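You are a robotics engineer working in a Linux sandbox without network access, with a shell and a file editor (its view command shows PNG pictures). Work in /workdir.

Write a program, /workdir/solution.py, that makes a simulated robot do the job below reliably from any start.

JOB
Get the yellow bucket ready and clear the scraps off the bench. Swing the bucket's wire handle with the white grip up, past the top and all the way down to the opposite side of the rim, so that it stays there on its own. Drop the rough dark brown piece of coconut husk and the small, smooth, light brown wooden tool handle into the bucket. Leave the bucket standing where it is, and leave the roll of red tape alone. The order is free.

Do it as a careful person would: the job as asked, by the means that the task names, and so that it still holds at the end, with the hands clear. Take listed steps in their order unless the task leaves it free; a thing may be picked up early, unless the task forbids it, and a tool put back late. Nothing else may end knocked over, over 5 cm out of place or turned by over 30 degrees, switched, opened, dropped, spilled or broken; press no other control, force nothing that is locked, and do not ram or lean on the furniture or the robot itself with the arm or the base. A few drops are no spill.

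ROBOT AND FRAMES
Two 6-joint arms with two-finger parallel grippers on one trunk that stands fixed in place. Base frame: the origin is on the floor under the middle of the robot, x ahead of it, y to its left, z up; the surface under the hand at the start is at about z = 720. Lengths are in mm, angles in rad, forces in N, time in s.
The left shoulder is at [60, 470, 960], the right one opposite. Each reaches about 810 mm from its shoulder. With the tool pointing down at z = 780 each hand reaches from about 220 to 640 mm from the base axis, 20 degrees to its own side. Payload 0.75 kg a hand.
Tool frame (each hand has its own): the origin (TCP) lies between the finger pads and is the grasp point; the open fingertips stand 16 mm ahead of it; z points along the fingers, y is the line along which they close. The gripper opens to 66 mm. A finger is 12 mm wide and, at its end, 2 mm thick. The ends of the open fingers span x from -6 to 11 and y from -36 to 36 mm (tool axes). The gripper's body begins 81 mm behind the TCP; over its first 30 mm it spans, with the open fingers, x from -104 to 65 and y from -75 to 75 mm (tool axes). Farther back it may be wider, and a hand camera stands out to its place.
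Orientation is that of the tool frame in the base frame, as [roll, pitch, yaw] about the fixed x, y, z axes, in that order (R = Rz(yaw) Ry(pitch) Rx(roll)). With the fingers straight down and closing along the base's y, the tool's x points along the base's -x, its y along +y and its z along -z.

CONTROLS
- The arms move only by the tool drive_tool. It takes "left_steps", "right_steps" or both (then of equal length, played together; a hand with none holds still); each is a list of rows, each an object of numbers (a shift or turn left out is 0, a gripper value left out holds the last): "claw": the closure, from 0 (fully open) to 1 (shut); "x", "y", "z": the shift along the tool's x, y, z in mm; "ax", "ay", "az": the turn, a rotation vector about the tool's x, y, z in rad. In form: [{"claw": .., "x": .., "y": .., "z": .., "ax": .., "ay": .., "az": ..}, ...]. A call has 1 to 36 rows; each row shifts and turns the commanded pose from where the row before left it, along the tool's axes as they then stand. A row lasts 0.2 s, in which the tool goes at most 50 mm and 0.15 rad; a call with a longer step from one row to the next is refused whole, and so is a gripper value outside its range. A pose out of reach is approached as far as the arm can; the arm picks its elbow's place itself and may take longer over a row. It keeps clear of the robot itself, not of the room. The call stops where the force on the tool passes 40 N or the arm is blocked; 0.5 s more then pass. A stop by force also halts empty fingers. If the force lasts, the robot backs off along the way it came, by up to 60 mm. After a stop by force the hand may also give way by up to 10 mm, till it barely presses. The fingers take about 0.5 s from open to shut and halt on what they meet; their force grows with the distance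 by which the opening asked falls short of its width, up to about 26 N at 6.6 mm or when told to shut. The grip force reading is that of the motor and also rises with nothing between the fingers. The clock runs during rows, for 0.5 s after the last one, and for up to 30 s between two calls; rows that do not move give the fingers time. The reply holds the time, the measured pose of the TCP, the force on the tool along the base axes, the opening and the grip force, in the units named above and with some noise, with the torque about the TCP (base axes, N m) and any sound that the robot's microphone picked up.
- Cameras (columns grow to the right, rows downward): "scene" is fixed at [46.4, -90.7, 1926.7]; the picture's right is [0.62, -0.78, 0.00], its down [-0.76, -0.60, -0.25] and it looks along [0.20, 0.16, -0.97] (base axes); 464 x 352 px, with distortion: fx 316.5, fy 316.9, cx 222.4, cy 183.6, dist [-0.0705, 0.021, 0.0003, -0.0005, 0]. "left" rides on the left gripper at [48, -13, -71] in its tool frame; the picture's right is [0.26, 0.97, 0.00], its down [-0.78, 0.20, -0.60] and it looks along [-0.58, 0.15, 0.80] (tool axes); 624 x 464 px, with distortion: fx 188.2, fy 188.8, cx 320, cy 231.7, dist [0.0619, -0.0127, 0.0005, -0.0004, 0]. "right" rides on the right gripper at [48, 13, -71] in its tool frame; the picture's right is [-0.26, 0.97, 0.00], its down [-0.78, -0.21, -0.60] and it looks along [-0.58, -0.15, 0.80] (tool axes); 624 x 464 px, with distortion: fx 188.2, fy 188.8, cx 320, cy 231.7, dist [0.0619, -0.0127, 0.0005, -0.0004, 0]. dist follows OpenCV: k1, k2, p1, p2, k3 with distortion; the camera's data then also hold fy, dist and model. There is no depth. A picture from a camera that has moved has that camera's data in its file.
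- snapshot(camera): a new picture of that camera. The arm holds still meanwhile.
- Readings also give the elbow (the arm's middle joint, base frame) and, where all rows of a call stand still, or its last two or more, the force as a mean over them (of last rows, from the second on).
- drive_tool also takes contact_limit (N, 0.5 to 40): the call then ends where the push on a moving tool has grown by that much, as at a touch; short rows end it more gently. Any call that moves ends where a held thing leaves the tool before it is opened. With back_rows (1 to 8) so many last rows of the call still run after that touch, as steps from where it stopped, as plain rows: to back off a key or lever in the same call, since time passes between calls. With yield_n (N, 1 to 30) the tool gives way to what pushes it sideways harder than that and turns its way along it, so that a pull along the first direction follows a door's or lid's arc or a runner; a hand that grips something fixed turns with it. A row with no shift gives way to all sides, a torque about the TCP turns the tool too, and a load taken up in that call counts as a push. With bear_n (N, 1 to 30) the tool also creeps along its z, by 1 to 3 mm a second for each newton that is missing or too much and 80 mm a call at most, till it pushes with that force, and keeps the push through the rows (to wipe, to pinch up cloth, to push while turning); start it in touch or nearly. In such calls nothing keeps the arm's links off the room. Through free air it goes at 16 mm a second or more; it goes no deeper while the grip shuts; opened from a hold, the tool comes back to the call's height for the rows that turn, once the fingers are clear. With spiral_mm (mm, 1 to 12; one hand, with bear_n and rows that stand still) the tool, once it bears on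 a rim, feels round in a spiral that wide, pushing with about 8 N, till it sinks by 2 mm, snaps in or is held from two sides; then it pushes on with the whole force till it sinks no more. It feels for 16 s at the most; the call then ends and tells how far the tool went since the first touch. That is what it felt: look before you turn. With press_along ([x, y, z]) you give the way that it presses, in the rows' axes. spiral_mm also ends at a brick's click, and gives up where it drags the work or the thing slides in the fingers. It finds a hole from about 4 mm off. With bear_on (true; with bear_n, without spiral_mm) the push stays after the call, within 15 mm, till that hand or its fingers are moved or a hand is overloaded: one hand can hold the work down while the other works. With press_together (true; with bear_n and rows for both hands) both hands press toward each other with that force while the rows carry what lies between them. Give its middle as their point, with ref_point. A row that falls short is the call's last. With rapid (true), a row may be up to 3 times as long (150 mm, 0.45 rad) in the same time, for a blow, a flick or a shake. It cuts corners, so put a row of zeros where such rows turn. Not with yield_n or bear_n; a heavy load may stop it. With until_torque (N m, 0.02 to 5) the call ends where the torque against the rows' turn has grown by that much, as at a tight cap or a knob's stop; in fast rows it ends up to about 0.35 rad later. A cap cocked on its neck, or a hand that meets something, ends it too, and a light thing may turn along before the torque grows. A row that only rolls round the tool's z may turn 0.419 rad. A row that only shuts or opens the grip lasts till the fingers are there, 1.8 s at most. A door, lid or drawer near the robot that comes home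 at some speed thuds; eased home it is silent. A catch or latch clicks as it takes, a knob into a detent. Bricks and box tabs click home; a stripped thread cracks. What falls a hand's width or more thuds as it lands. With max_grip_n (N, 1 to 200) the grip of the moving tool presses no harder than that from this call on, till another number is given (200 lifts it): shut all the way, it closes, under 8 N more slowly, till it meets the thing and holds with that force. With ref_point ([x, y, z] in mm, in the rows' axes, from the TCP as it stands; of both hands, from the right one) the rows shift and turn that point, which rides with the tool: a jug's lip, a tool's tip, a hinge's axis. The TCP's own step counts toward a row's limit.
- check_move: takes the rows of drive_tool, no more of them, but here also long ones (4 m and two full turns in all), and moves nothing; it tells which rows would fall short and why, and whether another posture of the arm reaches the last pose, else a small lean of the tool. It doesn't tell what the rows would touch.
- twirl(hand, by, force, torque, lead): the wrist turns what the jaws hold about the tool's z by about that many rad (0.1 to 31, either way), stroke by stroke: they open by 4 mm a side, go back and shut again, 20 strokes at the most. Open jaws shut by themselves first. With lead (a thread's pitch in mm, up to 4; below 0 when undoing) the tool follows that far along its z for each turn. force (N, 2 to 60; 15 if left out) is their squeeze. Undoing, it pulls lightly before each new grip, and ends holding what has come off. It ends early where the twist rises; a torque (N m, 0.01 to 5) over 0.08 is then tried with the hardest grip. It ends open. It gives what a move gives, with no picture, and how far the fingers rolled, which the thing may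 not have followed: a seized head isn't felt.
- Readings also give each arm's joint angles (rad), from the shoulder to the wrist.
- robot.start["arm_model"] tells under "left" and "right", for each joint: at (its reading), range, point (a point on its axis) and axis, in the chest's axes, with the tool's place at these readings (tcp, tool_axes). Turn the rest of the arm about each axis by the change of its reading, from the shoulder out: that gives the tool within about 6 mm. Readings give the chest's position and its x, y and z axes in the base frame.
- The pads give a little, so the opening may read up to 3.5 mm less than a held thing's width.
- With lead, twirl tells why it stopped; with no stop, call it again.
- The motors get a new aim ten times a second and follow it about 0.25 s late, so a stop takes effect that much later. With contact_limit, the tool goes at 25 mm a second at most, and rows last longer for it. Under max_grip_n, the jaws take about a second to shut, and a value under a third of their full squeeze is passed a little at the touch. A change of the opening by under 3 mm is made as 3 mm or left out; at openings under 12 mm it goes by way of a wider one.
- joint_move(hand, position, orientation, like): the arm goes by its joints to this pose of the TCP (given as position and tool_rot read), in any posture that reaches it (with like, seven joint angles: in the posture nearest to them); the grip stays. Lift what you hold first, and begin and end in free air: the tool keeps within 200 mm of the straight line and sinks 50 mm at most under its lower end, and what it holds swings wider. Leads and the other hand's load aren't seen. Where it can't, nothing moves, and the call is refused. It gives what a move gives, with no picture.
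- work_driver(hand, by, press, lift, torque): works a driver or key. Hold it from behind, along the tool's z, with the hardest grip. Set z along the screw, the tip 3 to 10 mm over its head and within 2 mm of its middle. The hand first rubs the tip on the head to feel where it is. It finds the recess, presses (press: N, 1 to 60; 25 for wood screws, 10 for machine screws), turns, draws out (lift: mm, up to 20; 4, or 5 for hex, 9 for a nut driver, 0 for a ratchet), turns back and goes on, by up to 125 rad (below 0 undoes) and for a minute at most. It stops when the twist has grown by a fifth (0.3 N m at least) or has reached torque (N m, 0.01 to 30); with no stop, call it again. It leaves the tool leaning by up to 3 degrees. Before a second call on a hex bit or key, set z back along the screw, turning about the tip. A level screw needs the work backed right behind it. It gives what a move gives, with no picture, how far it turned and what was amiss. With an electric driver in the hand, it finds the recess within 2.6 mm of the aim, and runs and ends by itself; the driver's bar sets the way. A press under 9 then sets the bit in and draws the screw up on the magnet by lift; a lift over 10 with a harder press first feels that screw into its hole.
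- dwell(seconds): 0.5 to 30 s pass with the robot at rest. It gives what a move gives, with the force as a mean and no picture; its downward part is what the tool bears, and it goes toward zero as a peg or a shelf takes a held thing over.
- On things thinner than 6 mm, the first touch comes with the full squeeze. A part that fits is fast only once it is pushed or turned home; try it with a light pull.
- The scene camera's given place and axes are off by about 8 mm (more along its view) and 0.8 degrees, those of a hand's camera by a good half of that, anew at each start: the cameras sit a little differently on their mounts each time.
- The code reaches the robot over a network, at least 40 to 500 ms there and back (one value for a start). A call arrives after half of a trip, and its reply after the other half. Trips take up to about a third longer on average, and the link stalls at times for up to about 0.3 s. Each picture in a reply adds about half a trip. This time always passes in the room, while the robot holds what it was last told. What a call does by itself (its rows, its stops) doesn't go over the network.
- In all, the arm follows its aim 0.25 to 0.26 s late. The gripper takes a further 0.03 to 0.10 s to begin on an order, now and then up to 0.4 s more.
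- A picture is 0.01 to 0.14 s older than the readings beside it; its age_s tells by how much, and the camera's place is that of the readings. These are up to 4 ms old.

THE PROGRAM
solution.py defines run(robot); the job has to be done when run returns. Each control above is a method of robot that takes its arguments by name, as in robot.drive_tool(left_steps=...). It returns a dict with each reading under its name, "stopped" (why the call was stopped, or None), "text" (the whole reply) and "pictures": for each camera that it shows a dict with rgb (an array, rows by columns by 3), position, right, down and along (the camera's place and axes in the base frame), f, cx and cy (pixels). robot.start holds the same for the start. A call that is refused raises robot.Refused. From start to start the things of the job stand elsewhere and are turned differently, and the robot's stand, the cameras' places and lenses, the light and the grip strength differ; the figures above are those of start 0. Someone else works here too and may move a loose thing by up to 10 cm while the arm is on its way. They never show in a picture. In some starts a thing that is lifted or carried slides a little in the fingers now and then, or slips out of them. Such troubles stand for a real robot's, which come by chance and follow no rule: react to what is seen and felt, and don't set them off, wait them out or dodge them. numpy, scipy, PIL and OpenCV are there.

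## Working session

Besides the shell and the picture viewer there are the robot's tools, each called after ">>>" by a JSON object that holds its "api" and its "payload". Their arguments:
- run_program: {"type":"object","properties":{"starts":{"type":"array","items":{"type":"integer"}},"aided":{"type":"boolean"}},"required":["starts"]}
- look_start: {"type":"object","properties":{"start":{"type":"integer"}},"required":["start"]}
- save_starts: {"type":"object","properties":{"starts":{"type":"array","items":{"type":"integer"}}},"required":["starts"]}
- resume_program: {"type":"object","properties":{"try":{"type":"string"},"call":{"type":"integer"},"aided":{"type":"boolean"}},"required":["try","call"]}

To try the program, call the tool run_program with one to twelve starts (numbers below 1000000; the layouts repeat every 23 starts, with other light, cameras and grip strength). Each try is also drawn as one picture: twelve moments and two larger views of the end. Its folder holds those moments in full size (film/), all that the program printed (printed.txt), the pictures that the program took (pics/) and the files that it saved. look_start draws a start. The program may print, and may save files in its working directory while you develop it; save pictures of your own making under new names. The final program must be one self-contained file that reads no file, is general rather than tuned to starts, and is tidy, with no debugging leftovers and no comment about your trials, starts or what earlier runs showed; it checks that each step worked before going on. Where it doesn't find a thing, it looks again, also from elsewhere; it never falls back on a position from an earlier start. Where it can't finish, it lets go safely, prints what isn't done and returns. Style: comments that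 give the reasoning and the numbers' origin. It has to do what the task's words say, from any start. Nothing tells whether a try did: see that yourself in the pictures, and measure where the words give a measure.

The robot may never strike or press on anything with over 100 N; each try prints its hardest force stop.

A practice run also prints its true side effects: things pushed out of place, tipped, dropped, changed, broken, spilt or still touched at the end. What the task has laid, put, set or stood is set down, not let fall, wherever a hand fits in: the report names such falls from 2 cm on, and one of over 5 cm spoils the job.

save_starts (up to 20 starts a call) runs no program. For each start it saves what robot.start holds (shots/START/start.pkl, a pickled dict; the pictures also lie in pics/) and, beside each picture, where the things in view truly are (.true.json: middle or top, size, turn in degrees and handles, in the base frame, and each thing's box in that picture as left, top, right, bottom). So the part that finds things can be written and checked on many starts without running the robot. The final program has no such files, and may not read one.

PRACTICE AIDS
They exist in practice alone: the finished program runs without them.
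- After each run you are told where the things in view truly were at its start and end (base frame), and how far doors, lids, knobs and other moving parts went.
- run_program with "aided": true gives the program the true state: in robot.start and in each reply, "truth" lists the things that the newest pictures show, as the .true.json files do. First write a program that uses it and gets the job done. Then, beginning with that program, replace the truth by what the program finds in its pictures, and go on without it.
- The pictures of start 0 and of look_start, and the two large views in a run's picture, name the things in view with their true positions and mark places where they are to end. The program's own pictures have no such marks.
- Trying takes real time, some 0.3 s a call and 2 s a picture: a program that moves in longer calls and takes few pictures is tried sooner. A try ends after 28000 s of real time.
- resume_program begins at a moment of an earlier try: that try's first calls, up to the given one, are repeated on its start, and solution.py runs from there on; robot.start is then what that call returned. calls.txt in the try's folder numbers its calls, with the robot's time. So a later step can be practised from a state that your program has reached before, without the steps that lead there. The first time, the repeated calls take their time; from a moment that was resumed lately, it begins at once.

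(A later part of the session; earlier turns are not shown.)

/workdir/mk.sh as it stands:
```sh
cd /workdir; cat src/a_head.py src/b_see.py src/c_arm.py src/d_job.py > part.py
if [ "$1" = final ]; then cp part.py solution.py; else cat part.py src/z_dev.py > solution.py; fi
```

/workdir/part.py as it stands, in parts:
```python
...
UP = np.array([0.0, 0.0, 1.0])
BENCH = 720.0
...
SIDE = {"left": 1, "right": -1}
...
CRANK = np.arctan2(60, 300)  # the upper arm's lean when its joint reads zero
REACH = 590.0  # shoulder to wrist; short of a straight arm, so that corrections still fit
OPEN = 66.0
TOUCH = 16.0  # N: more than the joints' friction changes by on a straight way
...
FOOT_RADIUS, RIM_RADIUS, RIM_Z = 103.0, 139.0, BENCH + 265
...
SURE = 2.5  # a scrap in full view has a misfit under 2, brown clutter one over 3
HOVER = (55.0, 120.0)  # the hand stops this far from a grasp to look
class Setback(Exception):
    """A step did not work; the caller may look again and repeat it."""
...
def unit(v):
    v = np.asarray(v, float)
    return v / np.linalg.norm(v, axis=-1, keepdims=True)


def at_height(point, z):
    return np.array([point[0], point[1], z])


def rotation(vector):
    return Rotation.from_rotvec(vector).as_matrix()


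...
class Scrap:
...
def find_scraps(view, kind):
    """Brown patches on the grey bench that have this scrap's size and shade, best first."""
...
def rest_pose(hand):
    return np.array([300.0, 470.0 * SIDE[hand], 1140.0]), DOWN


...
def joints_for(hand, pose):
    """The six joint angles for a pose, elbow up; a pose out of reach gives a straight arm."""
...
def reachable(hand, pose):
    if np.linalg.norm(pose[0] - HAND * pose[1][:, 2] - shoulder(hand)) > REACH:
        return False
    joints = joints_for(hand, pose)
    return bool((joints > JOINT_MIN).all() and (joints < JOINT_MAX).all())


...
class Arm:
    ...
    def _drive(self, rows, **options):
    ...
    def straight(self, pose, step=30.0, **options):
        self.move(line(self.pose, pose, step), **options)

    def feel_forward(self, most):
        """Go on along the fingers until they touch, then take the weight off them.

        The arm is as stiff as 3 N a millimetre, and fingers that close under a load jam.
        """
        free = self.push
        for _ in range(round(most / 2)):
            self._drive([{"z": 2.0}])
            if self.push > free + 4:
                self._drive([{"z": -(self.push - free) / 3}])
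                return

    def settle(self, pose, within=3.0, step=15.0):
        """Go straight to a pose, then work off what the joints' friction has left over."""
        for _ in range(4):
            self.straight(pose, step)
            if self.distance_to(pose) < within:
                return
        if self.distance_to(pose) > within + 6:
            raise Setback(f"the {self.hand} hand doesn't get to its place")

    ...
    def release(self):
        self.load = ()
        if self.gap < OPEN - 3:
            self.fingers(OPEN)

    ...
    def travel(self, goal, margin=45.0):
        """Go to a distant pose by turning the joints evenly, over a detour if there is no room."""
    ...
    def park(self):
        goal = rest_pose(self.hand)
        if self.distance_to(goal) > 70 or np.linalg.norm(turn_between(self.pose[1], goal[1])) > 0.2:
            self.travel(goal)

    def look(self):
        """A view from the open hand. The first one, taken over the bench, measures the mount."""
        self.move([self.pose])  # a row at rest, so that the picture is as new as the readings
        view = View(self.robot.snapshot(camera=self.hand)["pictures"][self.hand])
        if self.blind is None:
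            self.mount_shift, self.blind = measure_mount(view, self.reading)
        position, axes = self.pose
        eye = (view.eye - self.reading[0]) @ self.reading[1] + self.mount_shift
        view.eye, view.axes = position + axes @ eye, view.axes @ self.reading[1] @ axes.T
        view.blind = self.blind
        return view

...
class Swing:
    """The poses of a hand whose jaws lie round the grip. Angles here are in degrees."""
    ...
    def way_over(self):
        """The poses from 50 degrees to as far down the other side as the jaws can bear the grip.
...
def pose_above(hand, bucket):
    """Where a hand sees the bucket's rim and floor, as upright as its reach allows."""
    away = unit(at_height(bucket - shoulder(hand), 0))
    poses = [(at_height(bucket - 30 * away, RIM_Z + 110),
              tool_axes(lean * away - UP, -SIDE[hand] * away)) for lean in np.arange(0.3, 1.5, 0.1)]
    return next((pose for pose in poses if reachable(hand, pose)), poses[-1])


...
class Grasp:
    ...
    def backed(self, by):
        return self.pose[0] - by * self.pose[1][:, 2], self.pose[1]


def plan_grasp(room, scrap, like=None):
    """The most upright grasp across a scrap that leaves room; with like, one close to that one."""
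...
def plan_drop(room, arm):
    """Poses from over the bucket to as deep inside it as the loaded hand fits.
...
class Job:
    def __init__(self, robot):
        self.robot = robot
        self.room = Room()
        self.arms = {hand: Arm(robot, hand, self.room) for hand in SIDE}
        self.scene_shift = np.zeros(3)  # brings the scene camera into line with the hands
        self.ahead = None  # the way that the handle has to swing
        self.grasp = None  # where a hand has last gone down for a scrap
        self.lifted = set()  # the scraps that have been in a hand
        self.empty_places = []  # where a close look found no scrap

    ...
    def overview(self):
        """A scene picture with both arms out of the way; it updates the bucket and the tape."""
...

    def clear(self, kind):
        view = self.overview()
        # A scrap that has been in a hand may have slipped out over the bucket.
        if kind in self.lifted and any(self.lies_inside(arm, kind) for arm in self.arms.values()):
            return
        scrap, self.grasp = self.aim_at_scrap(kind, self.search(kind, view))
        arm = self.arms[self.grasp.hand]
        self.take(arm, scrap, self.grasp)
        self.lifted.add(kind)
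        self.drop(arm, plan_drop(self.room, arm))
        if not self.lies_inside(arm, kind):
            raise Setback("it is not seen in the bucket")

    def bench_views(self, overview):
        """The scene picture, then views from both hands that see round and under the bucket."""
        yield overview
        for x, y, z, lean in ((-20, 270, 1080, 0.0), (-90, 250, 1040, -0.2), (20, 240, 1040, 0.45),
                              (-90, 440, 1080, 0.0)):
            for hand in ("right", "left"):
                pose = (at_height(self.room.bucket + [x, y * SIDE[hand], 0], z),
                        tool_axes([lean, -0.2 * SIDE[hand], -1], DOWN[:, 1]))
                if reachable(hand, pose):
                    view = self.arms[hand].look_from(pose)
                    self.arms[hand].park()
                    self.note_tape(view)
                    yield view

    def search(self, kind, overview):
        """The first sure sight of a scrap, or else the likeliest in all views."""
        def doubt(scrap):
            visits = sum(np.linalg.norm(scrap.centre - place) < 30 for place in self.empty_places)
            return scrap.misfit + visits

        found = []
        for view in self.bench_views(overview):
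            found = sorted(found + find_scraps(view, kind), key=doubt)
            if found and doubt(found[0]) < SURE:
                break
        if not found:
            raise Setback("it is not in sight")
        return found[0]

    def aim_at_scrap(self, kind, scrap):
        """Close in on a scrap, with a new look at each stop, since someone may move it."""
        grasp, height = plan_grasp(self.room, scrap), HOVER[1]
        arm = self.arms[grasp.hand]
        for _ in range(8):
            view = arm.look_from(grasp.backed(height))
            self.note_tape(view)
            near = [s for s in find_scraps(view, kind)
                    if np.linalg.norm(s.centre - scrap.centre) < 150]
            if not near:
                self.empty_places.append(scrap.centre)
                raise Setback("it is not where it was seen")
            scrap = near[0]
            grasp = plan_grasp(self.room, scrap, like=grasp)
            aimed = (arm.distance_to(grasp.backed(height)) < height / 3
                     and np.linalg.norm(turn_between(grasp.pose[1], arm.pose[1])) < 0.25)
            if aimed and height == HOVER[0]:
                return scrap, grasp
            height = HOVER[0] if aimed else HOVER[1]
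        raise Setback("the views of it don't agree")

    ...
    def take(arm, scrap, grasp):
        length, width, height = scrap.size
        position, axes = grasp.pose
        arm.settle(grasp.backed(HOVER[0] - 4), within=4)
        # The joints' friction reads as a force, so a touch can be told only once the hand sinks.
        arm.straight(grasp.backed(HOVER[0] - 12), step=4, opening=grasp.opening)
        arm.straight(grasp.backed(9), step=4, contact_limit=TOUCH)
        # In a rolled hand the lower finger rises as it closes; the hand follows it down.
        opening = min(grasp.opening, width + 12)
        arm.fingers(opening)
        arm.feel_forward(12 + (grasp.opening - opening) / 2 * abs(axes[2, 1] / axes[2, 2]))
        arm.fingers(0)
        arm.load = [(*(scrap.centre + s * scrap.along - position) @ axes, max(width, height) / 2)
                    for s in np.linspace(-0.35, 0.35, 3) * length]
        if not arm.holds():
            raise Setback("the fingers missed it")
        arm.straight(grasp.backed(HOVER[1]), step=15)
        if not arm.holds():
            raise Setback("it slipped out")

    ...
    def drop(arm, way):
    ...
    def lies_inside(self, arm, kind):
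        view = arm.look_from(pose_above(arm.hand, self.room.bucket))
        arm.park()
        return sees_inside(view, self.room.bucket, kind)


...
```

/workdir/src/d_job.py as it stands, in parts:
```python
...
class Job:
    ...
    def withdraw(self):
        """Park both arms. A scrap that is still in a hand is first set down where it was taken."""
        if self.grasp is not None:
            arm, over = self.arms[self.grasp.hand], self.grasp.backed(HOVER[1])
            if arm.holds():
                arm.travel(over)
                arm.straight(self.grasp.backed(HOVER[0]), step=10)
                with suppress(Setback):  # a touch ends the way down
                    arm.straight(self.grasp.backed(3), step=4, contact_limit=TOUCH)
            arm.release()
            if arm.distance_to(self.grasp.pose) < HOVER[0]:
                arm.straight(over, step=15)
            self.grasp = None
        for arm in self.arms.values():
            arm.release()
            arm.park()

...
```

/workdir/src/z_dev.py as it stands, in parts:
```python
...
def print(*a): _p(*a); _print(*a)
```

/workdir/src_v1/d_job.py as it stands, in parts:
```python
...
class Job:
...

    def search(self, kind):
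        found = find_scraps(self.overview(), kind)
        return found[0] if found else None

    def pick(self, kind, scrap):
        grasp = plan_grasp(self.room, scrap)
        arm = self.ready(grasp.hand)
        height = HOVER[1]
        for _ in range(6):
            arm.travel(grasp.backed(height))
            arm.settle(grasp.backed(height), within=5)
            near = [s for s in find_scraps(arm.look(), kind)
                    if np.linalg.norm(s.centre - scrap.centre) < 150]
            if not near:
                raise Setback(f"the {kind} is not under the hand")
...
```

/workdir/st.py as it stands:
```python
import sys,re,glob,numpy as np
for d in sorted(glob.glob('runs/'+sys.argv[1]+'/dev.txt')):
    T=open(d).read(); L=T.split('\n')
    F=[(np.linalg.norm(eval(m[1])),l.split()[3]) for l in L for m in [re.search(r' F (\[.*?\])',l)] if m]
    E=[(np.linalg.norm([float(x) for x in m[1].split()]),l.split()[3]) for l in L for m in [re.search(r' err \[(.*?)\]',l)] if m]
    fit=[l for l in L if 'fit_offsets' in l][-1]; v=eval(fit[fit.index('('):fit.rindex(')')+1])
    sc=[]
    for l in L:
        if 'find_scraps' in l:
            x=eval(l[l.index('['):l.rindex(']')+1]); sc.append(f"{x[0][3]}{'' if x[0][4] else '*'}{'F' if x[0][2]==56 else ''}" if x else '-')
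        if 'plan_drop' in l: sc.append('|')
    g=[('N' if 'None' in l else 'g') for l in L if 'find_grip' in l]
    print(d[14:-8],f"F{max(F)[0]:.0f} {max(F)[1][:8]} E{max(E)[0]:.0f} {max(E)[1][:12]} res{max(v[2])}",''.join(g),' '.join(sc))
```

View /workdir/pics/z.png

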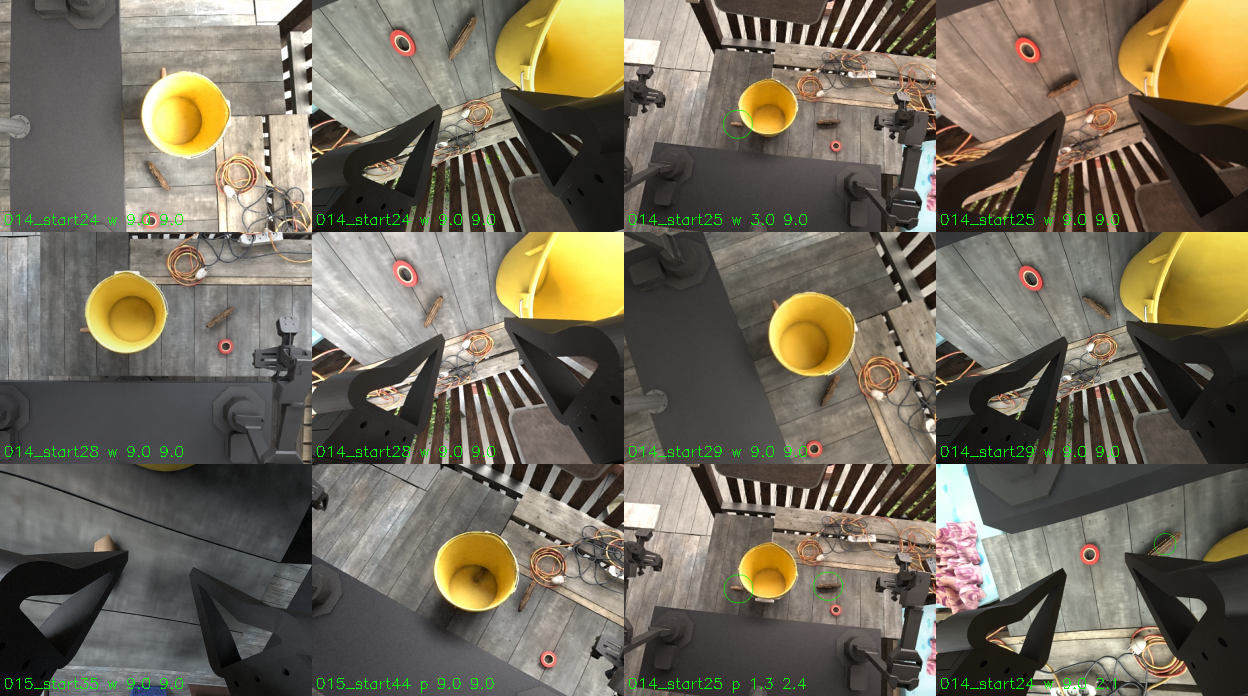

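```bash
cd /workdir && cat > t15.py <<'E'
import part
from part import *
np.set_printoptions(precision=0,suppress=True,linewidth=200)
for R in (590,582,575):
    part.REACH=R; print(R)
    for b in ((392,13),(392,-38),(442,-38),(442,13),(442,63),(455,0)):
        b=np.array([*b,RIM_Z]); h='left' if b[1]>0 else 'right'
        try:
            w=Swing(h,b,np.array([1.,0,0])).way_over(); q=np.degrees([joints_for(h,p) for p in w])
            print(b,50+8*(len(w)-1),'q2',q[:,1],'q3',q[:,2],[reachable(x,pose_above(x,b)) for x in SIDE])
        except Setback as e: print(b,e)
E
python t15.py
```

```text
590
[392.  13. 985.] 146 q2 [18. 20. 22. 26. 32. 32. 32. 32. 33. 35. 37. 39. 40.] q3 [77. 70. 62. 51. 39. 38. 38. 39. 39. 38. 38. 38. 38.] [True, True]
[392. -38. 985.] 154 q2 [14. 14. 17. 20. 25. 31. 31. 32. 33. 34. 35. 37. 39. 42.] q3 [85. 78. 70. 61. 50. 39. 38. 39. 38. 38. 39. 38. 39. 38.] [True, True]
[442. -38. 985.] 138 q2 [16. 18. 21. 26. 32. 32. 32. 33. 35. 36. 38. 40.] q3 [81. 73. 64. 52. 39. 38. 38. 38. 38. 38. 38. 38.] [True, True]
[442.  13. 985.] 130 q2 [21. 23. 27. 33. 33. 33. 33. 34. 36. 37. 39.] q3 [74. 65. 55. 40. 38. 38. 38. 39. 38. 38. 38.] [True, True]
[442.  63. 985.] 138 q2 [11. 13. 16. 20. 27. 31. 32. 33. 34. 35. 37. 39.] q3 [88. 80. 71. 61. 48. 39. 38. 38. 38. 38. 38. 38.] [True, True]
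[455.   0. 985.] 122 q2 [24. 27. 32. 34. 33. 33. 34. 36. 37. 38.] q3 [68. 59. 46. 38. 38. 39. 38. 38. 38. 38.] [True, True]
582
[392.  13. 985.] 146 q2 [18. 20. 22. 26. 29. 28. 29. 29. 31. 32. 33. 36. 38.] q3 [77. 70. 62. 51. 44. 44. 44. 44. 44. 44. 45. 44. 45.] [True, True]
[392. -38. 985.] 146 q2 [14. 14. 17. 20. 25. 28. 28. 29. 29. 31. 33. 34. 37.] q3 [85. 78. 70. 61. 50. 44. 44. 44. 45. 44. 44. 45. 44.] [True, True]
[442. -38. 985.] 130 q2 [16. 18. 21. 26. 29. 28. 29. 30. 32. 34. 35.] q3 [81. 73. 64. 52. 44. 45. 45. 45. 44. 44. 44.] [True, True]
[442.  13. 985.] 130 q2 [21. 23. 27. 30. 30. 29. 30. 32. 33. 34. 36.] q3 [74. 65. 55. 45. 44. 45. 45. 44. 44. 45. 44.] [True, True]
[442.  63. 985.] 138 q2 [11. 13. 16. 20. 27. 29. 28. 29. 31. 33. 35. 36.] q3 [88. 80. 71. 61. 48. 44. 44. 44. 44. 44. 44. 44.] [True, True]
[455.   0. 985.] 122 q2 [24. 27. 32. 31. 30. 31. 31. 33. 34. 36.] q3 [68. 59. 46. 45. 44. 44. 45. 44. 44. 44.] [True, True]
575
[392.  13. 985.] 138 q2 [18. 20. 22. 26. 26. 26. 27. 27. 29. 30. 32. 34.] q3 [77. 70. 62. 51. 49. 49. 48. 48. 48. 49. 49. 48.] [True, True]
[392. -38. 985.] 146 q2 [14. 14. 17. 20. 25. 26. 26. 26. 27. 29. 31. 32. 34.] q3 [85. 78. 70. 61. 50. 48. 48. 48. 49. 48. 48. 49. 49.] [True, True]
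[442. -38. 985.] 130 q2 [16. 18. 21. 26. 27. 26. 27. 28. 30. 31. 33.] q3 [81. 73. 64. 52. 49. 49. 49. 49. 48. 48. 48.] [True, True]
[442.  13. 985.] 130 q2 [21. 23. 27. 28. 27. 27. 28. 29. 31. 32. 34.] q3 [74. 65. 55. 48. 48. 49. 49. 49. 48. 49. 48.] [True, True]
[442.  63. 985.] 138 q2 [11. 13. 16. 20. 26. 25. 26. 27. 29. 30. 32. 34.] q3 [88. 80. 71. 61. 49. 49. 49. 48. 48. 48. 48. 48.] [True, True]
[455.   0. 985.] 122 q2 [24. 27. 30. 29. 28. 28. 29. 31. 32. 34.] q3 [68. 59. 49. 48. 49. 49. 49. 48. 49. 48.] [True, True]
```

```bash
cd /workdir && python - <<'E'
def rep(f,a,b):
    s=open(f).read(); assert s.count(a)==1,(f,a,s.count(a)); open(f,'w').write(s.replace(a,b))
def cut(f,a,b,new):
    s=open(f).read(); i=s.index(a); j=s.index(b,i); open(f,'w').write(s[:i]+new+s[j:])
rep('src/a_head.py',"REACH = 590.0  # shoulder to wrist; short of a straight arm, so that corrections still fit","REACH = 580.0  # shoulder to wrist; in a straighter arm, friction alone reads as nearly 40 N")
cut('src/c_arm.py','''                self._drive([{"z": -(self''','''    def settle''','''                position, axes = self.pose
                self.straight((position + 2.5 * UP, axes))  # hardly more than the joints' slack
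                return

''')
J='src/d_job.py'
rep(J,"grasp.backed(9), step=4","grasp.backed(13), step=4")
rep(J,"arm.feel_forward(12 +","arm.feel_forward(16 +")
cut(J,'    def clear(self, kind):','    def bench_views','''    def clear(self, kind):
        scrap, sure = self.search(kind)
        if not sure and any(self.lies_inside(arm, kind) for arm in self.arms.values()):
            return  # it slipped out over the bucket, or the first look inside missed it
        if scrap is None:
            raise Setback("it is not in sight")
        scrap, self.grasp = self.aim_at_scrap(kind, scrap)
        arm = self.arms[self.grasp.hand]
        self.take(arm, scrap, self.grasp)
        self.drop(arm, plan_drop(self.room, arm))
        if not self.lies_inside(arm, kind):
            raise Setback("it is not seen in the bucket")
        if any(s.whole and s.misfit < SURE for s in find_scraps(self.overview(), kind)):
            raise Setback("it still shows on the bench")

''')
rep(J,"def bench_views(self, overview):","def bench_views(self):")
rep(J,"        yield overview\n","        yield self.overview()\n")
cut(J,'    def search(','    def aim_at_scrap','''    def search(self, kind):
        """The first sure sight of a scrap, or else the likeliest or None; and whether it is sure."""
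        def doubt(scrap):
            visits = sum(np.linalg.norm(scrap.centre - place) < 30 for place in self.empty_places)
            return scrap.misfit + visits

        best = []
        for view in self.bench_views():
            best = sorted(best + find_scraps(view, kind), key=doubt)[:1]
            if best and doubt(best[0]) < SURE:
                return best[0], True
        return (best[0] if best else None), False

''')
rep(J,"        self.lifted = set()  # the scraps that have been in a hand\n","")
E
sh mk.sh; cat > t16.py <<'E'
import sys,part,collections
from part import *
np.set_printoptions(precision=0,suppress=True,linewidth=200)
class Mock:
    class Refused(Exception): pass
    def __init__(s): s.p={h:rest_pose(h) for h in SIDE}; s.g={h:66. for h in SIDE}; s.start=s.rd(); s.track=[]
    def rd(s):
        d={'stopped':None}
        for h in SIDE: d.update({h+'_position':s.p[h][0],h+'_tool_rot':Rotation.from_matrix(s.p[h][1]).as_euler('xyz'),h+'_finger_gap':s.g[h],h+'_ft_force':[0,0,0]})
        return d
    def drive_tool(s,**k):
        for h in SIDE:
            for r in k.get(h+'_steps',[]):
                p,R=s.p[h]; d=np.array([r.get(x,0) for x in 'xyz']); t=np.array([r.get('a'+x,0) for x in 'xyz'])
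                assert np.linalg.norm(d)<=50 and np.linalg.norm(t)<=.15
                s.p[h]=(p+R@d,R@rotation(t)); s.track.append((h,s.p[h]))
                if 'claw' in r: s.g[h]=max(24,66*(1-r['claw']))
        return s.rd()
rng=np.random.default_rng(int(sys.argv[1])); res=collections.Counter()
for n in range(int(sys.argv[2])):
    b=np.array([rng.choice([392,442]),rng.choice([-38,13,63]),RIM_Z]); size=[(75,25,25),(139,27,56),(139,56,27)][n%3]
    tape=at_height(b+[-120,-400,0],740)
    while 1:
        c=np.array([rng.uniform(200,540),rng.uniform(-520,420),BENCH+size[2]/2]); a=rng.uniform(0,6.3); al=np.array([np.cos(a),np.sin(a),0])
        pts=c+np.linspace(-1,1,7)[:,None]*al*(size[0]-size[1])/2
        db=np.linalg.norm((pts-b)[:,:2],axis=1).min()-size[1]/2-108; dt=np.linalg.norm((pts-tape)[:,:2],axis=1).min()-size[1]/2-31
        if db>0 and dt>0: break
    r=Mock(); job=Job(r); job.room.bucket=b; job.room.tape=tape; s=Scrap(c,al,size,1,True); st='plan'
    try:
        g=plan_grasp(job.room,s); arm=job.arms[g.hand]; st='go'; arm.travel(g.backed(120)); arm.travel(g.backed(55)); st='take'; job.take(arm,s,g); st='drop'; job.drop(arm,plan_drop(job.room,arm)); st='look'; arm.travel(pose_above(arm.hand,b)); arm.park(); res[size,'ok']+=1
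    except Setback as e:
        res[size,st]+=1; rad=unit(at_height(c-b,0)); print(size[1:],st,str(e)[:20],'b',b[:2],'c',c[:2],'angle to radial',round(np.degrees(np.arccos(abs(rad@al)))),'db',round(db),'dt',round(dt))
print(res)
E
(python t16.py 1 120 > /tmp/o1 &  python t16.py 2 120 > /tmp/o2; wait); cat /tmp/o1 /tmp/o2
```

```text
(56, 27) go no free way for the  b [442.  63.] c [213. -23.] angle to radial 35 db 76 dt 252
(27, 56) drop no free way for the  b [442.  13.] c [206. -56.] angle to radial 26 db 76 dt 283
(27, 56) go no free way for the  b [442. -38.] c [ 212. -116.] angle to radial 49 db 89 dt 256
Counter({((75, 25, 25), 'ok'): 40, ((139, 56, 27), 'ok'): 39, ((139, 27, 56), 'ok'): 38, ((139, 56, 27), 'go'): 1, ((139, 27, 56), 'drop'): 1, ((139, 27, 56), 'go'): 1})
(56, 27) go no free way for the  b [442. -38.] c [347. 109.] angle to radial 30 db 5 dt 473
(56, 27) drop no free way for the  b [392. -38.] c [ 217. -154.] angle to radial 81 db 72 dt 196
(27, 56) plan no hand has room to  b [442.  13.] c [303.  57.] angle to radial 60 db 6 dt 345
(27, 56) plan no hand has room to  b [392.  63.] c [265.  -4.] angle to radial 76 db 18 dt 234
(27, 56) plan no hand has room to  b [442. -38.] c [230. -78.] angle to radial 22 db 44 dt 314
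(56, 27) plan no hand has room to  b [392. -38.] c [219. -76.] angle to radial 65 db 28 dt 271
(56, 27) go no free way for the  b [442.  63.] c [218.  -9.] angle to radial 47 db 73 dt 256
(56, 27) plan no hand has room to  b [392. -38.] c [258.  28.] angle to radial 81 db 11 dt 368
(25, 25) plan no hand has room to  b [392.  13.] c [ 226. -375.] angle to radial 15 db 277 dt 1
Counter({((75, 25, 25), 'ok'): 39, ((139, 27, 56), 'ok'): 37, ((139, 56, 27), 'ok'): 35, ((139, 27, 56), 'plan'): 3, ((139, 56, 27), 'go'): 2, ((139, 56, 27), 'plan'): 2, ((139, 56, 27), 'drop'): 1, ((75, 25, 25), 'plan'): 1})
```

```bash
cd /workdir && python - <<'E'
def cut(f,a,b,new):
    s=open(f).read(); i=s.index(a); j=s.index(b,i); open(f,'w').write(s[:i]+new+s[j:])
cut('src/d_job.py','                arm.travel(over)','            arm.release()','''                with suppress(Setback):  # a touch ends the way down
                    arm.travel(over)
                    arm.straight(self.grasp.backed(HOVER[0]), step=10)
                    arm.straight(self.grasp.backed(3), step=4, contact_limit=TOUCH)
''')
E
sh mk.sh; python -c "import solution"; sed -i 's/ E{max(E)\[0\]:.0f} {max(E)\[1\]\[:12\]}//' st.py
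```

```text
(no output)
```

>>> {"api": "run_program", "payload": {"starts": [67,1000,1001,1002,1003,1004,1005,1006,1007,1008,1009,1010]}}

```text
start 67: the program ran to its end; ended at 221 s after 141 calls; force stops 0; side effects: none; picture: runs/016_start67/film.png
truly, at the start (base frame, mm): bucket handle middle [260.0, -38.0, 958.0], turned to 93.0 degrees (shut 93.0, open -93.0); piece of coconut husk middle [459.0, -247.0, 748.0], turned 2.0 degrees; bucket middle [392.0, -38.0, 852.0], turned -90.0 degrees; loose wooden handle middle [343.0, 145.0, 732.0], turned -90.0 degrees
truly, at the end (base frame, mm): bucket handle middle [523.0, -39.0, 958.0], turned to -93.0 degrees (shut 93.0, open -93.0); piece of coconut husk middle [425.0, -67.0, 737.0], turned 53.0 degrees; bucket middle [390.0, -38.0, 852.0], turned -90.0 degrees; loose wooden handle middle [335.0, -76.0, 736.0], turned 160.0 degrees; insulating tape middle [272.0, -438.0, 729.0], turned -90.0 degrees
truly, parts that move: bucket handle turns from 93 (shut) to -93 (open) degrees: 93 at the start, -93 to 93 on the way, -93 at the end
All done.

start 1000: the program ran to its end; ended at 243 s after 140 calls; force stops 0; side effects: none; picture: runs/016_start1000/film.png
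truly, at the start (base frame, mm): bucket handle middle [260.0, 12.0, 958.0], turned to 93.0 degrees (shut 93.0, open -93.0); piece of coconut husk middle [358.0, -301.0, 748.0], turned -97.0 degrees; bucket middle [392.0, 13.0, 852.0], turned -90.0 degrees; loose wooden handle middle [342.0, 195.0, 732.0], turned -90.0 degrees; insulating tape middle [272.0, -387.0, 729.0], turned -90.0 degrees
truly, at the end (base frame, mm): bucket handle middle [524.0, 14.0, 958.0], turned to -93.0 degrees (shut 93.0, open -93.0); piece of coconut husk middle [362.0, 6.0, 737.0], turned -98.0 degrees; bucket middle [391.0, 13.0, 852.0], turned -90.0 degrees; loose wooden handle middle [436.0, -13.0, 736.0], turned 68.0 degrees; insulating tape middle [272.0, -387.0, 729.0], turned -90.0 degrees
truly, parts that move: bucket handle turns from 93 (shut) to -93 (open) degrees: 93 at the start, -93 to 93 on the way, -93 at the end
All done.

start 1001: the program ran to its end; ended at 236 s after 147 calls; force stops 0; side effects: none; picture: runs/016_start1001/film.png
truly, at the start (base frame, mm): bucket handle middle [260.0, -38.0, 958.0], turned to 93.0 degrees (shut 93.0, open -93.0); piece of coconut husk middle [293.0, -282.0, 748.0], turned 21.0 degrees; bucket middle [392.0, -37.0, 852.0], turned -90.0 degrees; loose wooden handle middle [342.0, 145.0, 732.0], turned -90.0 degrees
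truly, at the end (base frame, mm): bucket handle middle [509.0, -32.0, 958.0], turned to -93.0 degrees (shut 93.0, open -93.0); piece of coconut husk middle [355.0, -22.0, 737.0], turned 81.0 degrees; bucket middle [376.0, -35.0, 852.0], turned -89.0 degrees; loose wooden handle middle [429.0, -70.0, 736.0], turned 125.0 degrees; insulating tape middle [272.0, -437.0, 729.0], turned -90.0 degrees
truly, parts that move: bucket handle turns from 93 (shut) to -93 (open) degrees: 93 at the start, -93 to 93 on the way, -93 at the end; tool drawer slides from 0 (shut) to 260 (open) mm: 0 at the start, 0 to 0 on the way, 0 at the end
All done.

start 1002: the program ran to its end; ended at 310 s after 185 calls; force stops 0; side effects: none; picture: runs/016_start1002/film.png
truly, at the start (base frame, mm): bucket handle middle [310.0, -38.0, 958.0], turned to 93.0 degrees (shut 93.0, open -93.0); piece of coconut husk middle [430.0, -255.0, 748.0], turned 3.0 degrees; bucket middle [442.0, -37.0, 852.0], turned -90.0 degrees; loose wooden handle middle [392.0, 145.0, 732.0], turned -90.0 degrees
truly, at the end (base frame, mm): bucket handle middle [575.0, -39.0, 958.0], turned to -93.0 degrees (shut 93.0, open -93.0); piece of coconut husk middle [440.0, -33.0, 737.0], turned 45.0 degrees; bucket middle [443.0, -38.0, 852.0], turned -90.0 degrees; loose wooden handle middle [495.0, -61.0, 736.0], turned -164.0 degrees; insulating tape middle [322.0, -437.0, 729.0], turned -90.0 degrees
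truly, parts that move: bucket handle turns from 93 (shut) to -93 (open) degrees: 93 at the start, -93 to 93 on the way, -93 at the end; tape drawer slides from 0 (shut) to 260 (open) mm: 0 at the start, 0 to 0 on the way, 0 at the end; tool drawer slides from 0 (shut) to 260 (open) mm: 0 at the start, 0 to 0 on the way, 0 at the end
Setback in dropping the wooden tool handle into the bucket: it is not where it was seen
Setback in dropping the piece of coconut husk into the bucket: the views of it don't agree
All done.

start 1003: the program ran to its end; ended at 215 s after 157 calls; force stops 0; side effects: none; picture: runs/016_start1003/film.png
truly, at the start (base frame, mm): bucket handle middle [310.0, 62.0, 958.0], turned to 93.0 degrees (shut 93.0, open -93.0); piece of coconut husk middle [461.0, -138.0, 748.0], turned 1.0 degrees; bucket middle [442.0, 63.0, 852.0], turned -90.0 degrees; loose wooden handle middle [392.0, 245.0, 732.0], turned -90.0 degrees; insulating tape middle [322.0, -337.0, 729.0], turned -90.0 degrees
truly, at the end (base frame, mm): bucket handle middle [574.0, 64.0, 958.0], turned to -93.0 degrees (shut 93.0, open -93.0); piece of coconut husk middle [438.0, 101.0, 737.0], turned -1.0 degrees; bucket middle [442.0, 63.0, 852.0], turned -90.0 degrees; loose wooden handle middle [460.0, -16.0, 736.0], turned -175.0 degrees; insulating tape middle [322.0, -337.0, 729.0], turned -90.0 degrees
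truly, parts that move: bucket handle turns from 93 (shut) to -93 (open) degrees: 93 at the start, -93 to 93 on the way, -93 at the end; tape drawer slides from 0 (shut) to 260 (open) mm: 0 at the start, 0 to 0 on the way, 0 at the end; tool drawer slides from 0 (shut) to 260 (open) mm: 0 at the start, 0 to 0 on the way, 0 at the end
Setback in dropping the piece of coconut husk into the bucket: stopped in row 7 (right hand): the force on the tool changed by as much as was asked; the commanded pose now lies on the row's line, as far along as the tool got
All done.

start 1004: the program ran to its end; ended at 228 s after 142 calls; force stops 0; side effects: none; picture: runs/016_start1004/film.png
truly, at the start (base frame, mm): bucket handle middle [260.0, -38.0, 958.0], turned to 93.0 degrees (shut 93.0, open -93.0); piece of coconut husk middle [252.0, -281.0, 748.0], turned -86.0 degrees; bucket middle [392.0, -38.0, 852.0], turned -90.0 degrees; loose wooden handle middle [343.0, 145.0, 732.0], turned -90.0 degrees
truly, at the end (base frame, mm): bucket handle middle [524.0, -38.0, 958.0], turned to -93.0 degrees (shut 93.0, open -93.0); piece of coconut husk middle [367.0, -5.0, 737.0], turned 20.0 degrees; bucket middle [391.0, -38.0, 852.0], turned -90.0 degrees; loose wooden handle middle [440.0, -70.0, 736.0], turned 142.0 degrees; insulating tape middle [272.0, -438.0, 729.0], turned -90.0 degrees
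truly, parts that move: bucket handle turns from 93 (shut) to -93 (open) degrees: 93 at the start, -93 to 93 on the way, -93 at the end
All done.

start 1005: the program ran to its end; ended at 272 s after 169 calls; force stops 0; side effects: none; picture: runs/016_start1005/film.png
truly, at the start (base frame, mm): bucket handle middle [260.0, 12.0, 958.0], turned to 93.0 degrees (shut 93.0, open -93.0); piece of coconut husk middle [427.0, -271.0, 748.0], turned 9.0 degrees; bucket middle [392.0, 13.0, 852.0], turned -90.0 degrees; loose wooden handle middle [342.0, 195.0, 732.0], turned -90.0 degrees; insulating tape middle [272.0, -387.0, 729.0], turned -90.0 degrees
truly, at the end (base frame, mm): bucket handle middle [524.0, 14.0, 958.0], turned to -93.0 degrees (shut 93.0, open -93.0); piece of coconut husk middle [385.0, 5.0, 752.0], turned 39.0 degrees; bucket middle [391.0, 13.0, 852.0], turned -90.0 degrees; loose wooden handle middle [402.0, -43.0, 736.0], turned 100.0 degrees; insulating tape middle [272.0, -387.0, 729.0], turned -90.0 degrees
truly, parts that move: bucket handle turns from 93 (shut) to -93 (open) degrees: 93 at the start, -93 to 93 on the way, -93 at the end; tape drawer slides from 0 (shut) to 260 (open) mm: 0 at the start, 0 to 0 on the way, 0 at the end; tool drawer slides from 0 (shut) to 260 (open) mm: 0 at the start, 0 to 0 on the way, 0 at the end
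Setback in dropping the wooden tool handle into the bucket: stopped in row 8 (left hand): the held thing left the tool; the commanded pose is now the measured one
All done.

start 1006: the program ran to its end; ended at 210 s after 147 calls; force stops 0; side effects: none; picture: runs/016_start1006/film.png
truly, at the start (base frame, mm): bucket handle middle [260.0, -38.0, 958.0], turned to 93.0 degrees (shut 93.0, open -93.0); piece of coconut husk middle [384.0, -309.0, 748.0], turned -153.0 degrees; bucket middle [392.0, -37.0, 852.0], turned -90.0 degrees; loose wooden handle middle [342.0, 145.0, 732.0], turned -90.0 degrees; insulating tape middle [272.0, -437.0, 729.0], turned -90.0 degrees
truly, at the end (base frame, mm): bucket handle middle [523.0, -39.0, 958.0], turned to -93.0 degrees (shut 93.0, open -93.0); piece of coconut husk middle [385.0, -36.0, 752.0], turned -140.0 degrees; bucket middle [390.0, -38.0, 852.0], turned -90.0 degrees; loose wooden handle middle [420.0, -69.0, 736.0], turned 145.0 degrees; insulating tape middle [272.0, -437.0, 729.0], turned -90.0 degrees
truly, parts that move: bucket handle turns from 93 (shut) to -93 (open) degrees: 93 at the start, -93 to 93 on the way, -93 at the end; tool drawer slides from 0 (shut) to 260 (open) mm: 0 at the start, 0 to 0 on the way, 0 at the end
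All done.

start 1007: the program ran to its end; ended at 230 s after 152 calls; force stops 0; side effects: none; picture: runs/016_start1007/film.png
truly, at the start (base frame, mm): bucket handle middle [260.0, -38.0, 958.0], turned to 93.0 degrees (shut 93.0, open -93.0); piece of coconut husk middle [444.0, -275.0, 748.0], turned -140.0 degrees; bucket middle [392.0, -38.0, 852.0], turned -90.0 degrees; loose wooden handle middle [343.0, 145.0, 732.0], turned -90.0 degrees
truly, at the end (base frame, mm): bucket handle middle [525.0, -39.0, 958.0], turned to -93.0 degrees (shut 93.0, open -93.0); piece of coconut husk middle [369.0, -15.0, 737.0], turned -137.0 degrees; bucket middle [392.0, -38.0, 852.0], turned -91.0 degrees; loose wooden handle middle [432.0, -75.0, 736.0], turned 145.0 degrees; insulating tape middle [272.0, -438.0, 729.0], turned -90.0 degrees
truly, parts that move: bucket handle turns from 93 (shut) to -93 (open) degrees: 93 at the start, -93 to 93 on the way, -93 at the end; tape drawer slides from 0 (shut) to 260 (open) mm: 0 at the start, 0 to 0 on the way, 0 at the end; tool drawer slides from 0 (shut) to 260 (open) mm: 0 at the start, 0 to 0 on the way, 0 at the end
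All done.

start 1008: the program ran to its end; ended at 257 s after 142 calls; force stops 0; side effects: none; picture: runs/016_start1008/film.png
truly, at the start (base frame, mm): bucket handle middle [260.0, -38.0, 958.0], turned to 93.0 degrees (shut 93.0, open -93.0); piece of coconut husk middle [451.0, -356.0, 748.0], turned 81.0 degrees; bucket middle [392.0, -37.0, 852.0], turned -90.0 degrees; loose wooden handle middle [342.0, 145.0, 732.0], turned -90.0 degrees; insulating tape middle [272.0, -437.0, 729.0], turned -90.0 degrees
truly, at the end (base frame, mm): bucket handle middle [518.0, -39.0, 958.0], turned to -93.0 degrees (shut 93.0, open -93.0); piece of coconut husk middle [384.0, -32.0, 737.0], turned 56.0 degrees; bucket middle [386.0, -38.0, 852.0], turned -90.0 degrees; loose wooden handle middle [438.0, -74.0, 736.0], turned 137.0 degrees; insulating tape middle [272.0, -437.0, 729.0], turned -90.0 degrees
truly, parts that move: bucket handle turns from 93 (shut) to -93 (open) degrees: 93 at the start, -93 to 93 on the way, -93 at the end; tool drawer slides from 0 (shut) to 260 (open) mm: 0 at the start, 0 to 0 on the way, 0 at the end
All done.

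start 1009: the program ran to its end; ended at 223 s after 137 calls; force stops 0; side effects: none; picture: runs/016_start1009/film.png
truly, at the start (base frame, mm): bucket handle middle [310.0, 62.0, 958.0], turned to 93.0 degrees (shut 93.0, open -93.0); piece of coconut husk middle [426.0, -153.0, 748.0], turned -37.0 degrees; bucket middle [442.0, 63.0, 852.0], turned -90.0 degrees; loose wooden handle middle [392.0, 245.0, 732.0], turned -90.0 degrees; insulating tape middle [322.0, -337.0, 729.0], turned -90.0 degrees
truly, at the end (base frame, mm): bucket handle middle [574.0, 65.0, 958.0], turned to -93.0 degrees (shut 93.0, open -93.0); piece of coconut husk middle [434.0, 95.0, 737.0], turned -23.0 degrees; bucket middle [441.0, 64.0, 852.0], turned -90.0 degrees; loose wooden handle middle [361.0, 40.0, 736.0], turned -73.0 degrees; insulating tape middle [322.0, -337.0, 729.0], turned -90.0 degrees
truly, parts that move: bucket handle turns from 93 (shut) to -93 (open) degrees: 93 at the start, -93 to 93 on the way, -93 at the end; tool drawer slides from 0 (shut) to 260 (open) mm: 0 at the start, 0 to 0 on the way, 0 at the end
All done.

start 1010: the program ran to its end; ended at 257 s after 163 calls; force stops 0; side effects: none; picture: runs/016_start1010/film.png
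truly, at the start (base frame, mm): bucket handle middle [260.0, -38.0, 958.0], turned to 93.0 degrees (shut 93.0, open -93.0); piece of coconut husk middle [459.0, -247.0, 748.0], turned 2.0 degrees; bucket middle [392.0, -37.0, 852.0], turned -90.0 degrees; loose wooden handle middle [342.0, 145.0, 732.0], turned -90.0 degrees
truly, at the end (base frame, mm): bucket handle middle [523.0, -39.0, 958.0], turned to -93.0 degrees (shut 93.0, open -93.0); piece of coconut husk middle [413.0, -78.0, 737.0], turned 24.0 degrees; bucket middle [391.0, -38.0, 852.0], turned -90.0 degrees; loose wooden handle middle [377.0, -23.0, 736.0], turned 150.0 degrees; insulating tape middle [272.0, -437.0, 729.0], turned -90.0 degrees
truly, parts that move: bucket handle turns from 93 (shut) to -93 (open) degrees: 93 at the start, -93 to 93 on the way, -93 at the end
All done.
```

```bash
cd /workdir && python st.py '016*'
```

```text
1000 F32 swing_ha res1.8 gg 1.0 0.9 1.0 | - 1.6 1.3 1.5 | -
1001 F33 swing_ha res1.5 gg 1.0 0.8 1.0 | - 2.3 1.1 1.7* | -
1002 F31 drop<cle res5.0 gg 0.9 1.0 - 1.1 1.5 1.9 | - 2.8* 0.8 1.6 2.6* 1.9* 2.6* 1.9* 2.8* 1.9* 2.2 3.0* 0.8 1.6 2.5* | -
1003 F33 swing_ha res6.4 gg 2.1 1.6 0.8 | - 0.5 1.2 1.5 0.6 1.2 1.5 | -
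1004 F33 swing_ha res2.0 gg 0.7 0.8 0.8 | - 0.8 1.2 1.7* | -
1005 F32 travel<l res2.5 gg 0.8 0.8 1.2* 1.1 0.9 0.8 1.2 0.6 | - 1.0 1.2 1.9* | -
1006 F33 travel<l res3.9 gg 1.1 0.8 0.8 | - 2.7 0.9 1.2 1.6 | -
1007 F31 travel<l res1.8 gg 3.3 - 0.7 0.7 0.8 | - 1.0 1.2 1.5 | -
1008 F32 swing_ha res3.4 gg 1.6* 0.8 0.8 | - 0.9 1.0 1.8* | -
1009 F30 swing_ha res0.9 gg 1.7 0.7 0.6 | - 1.0 1.1 1.5 | -
1010 F28 travel<l res2.2 gg 1.7 0.8 0.8 | - - - - - - 1.7* 1.4* 2.0* | -
67 F32 swing_ha res1.2 gg 1.4 0.9 0.9 | - 1.2 1.4* 1.7* | -
```

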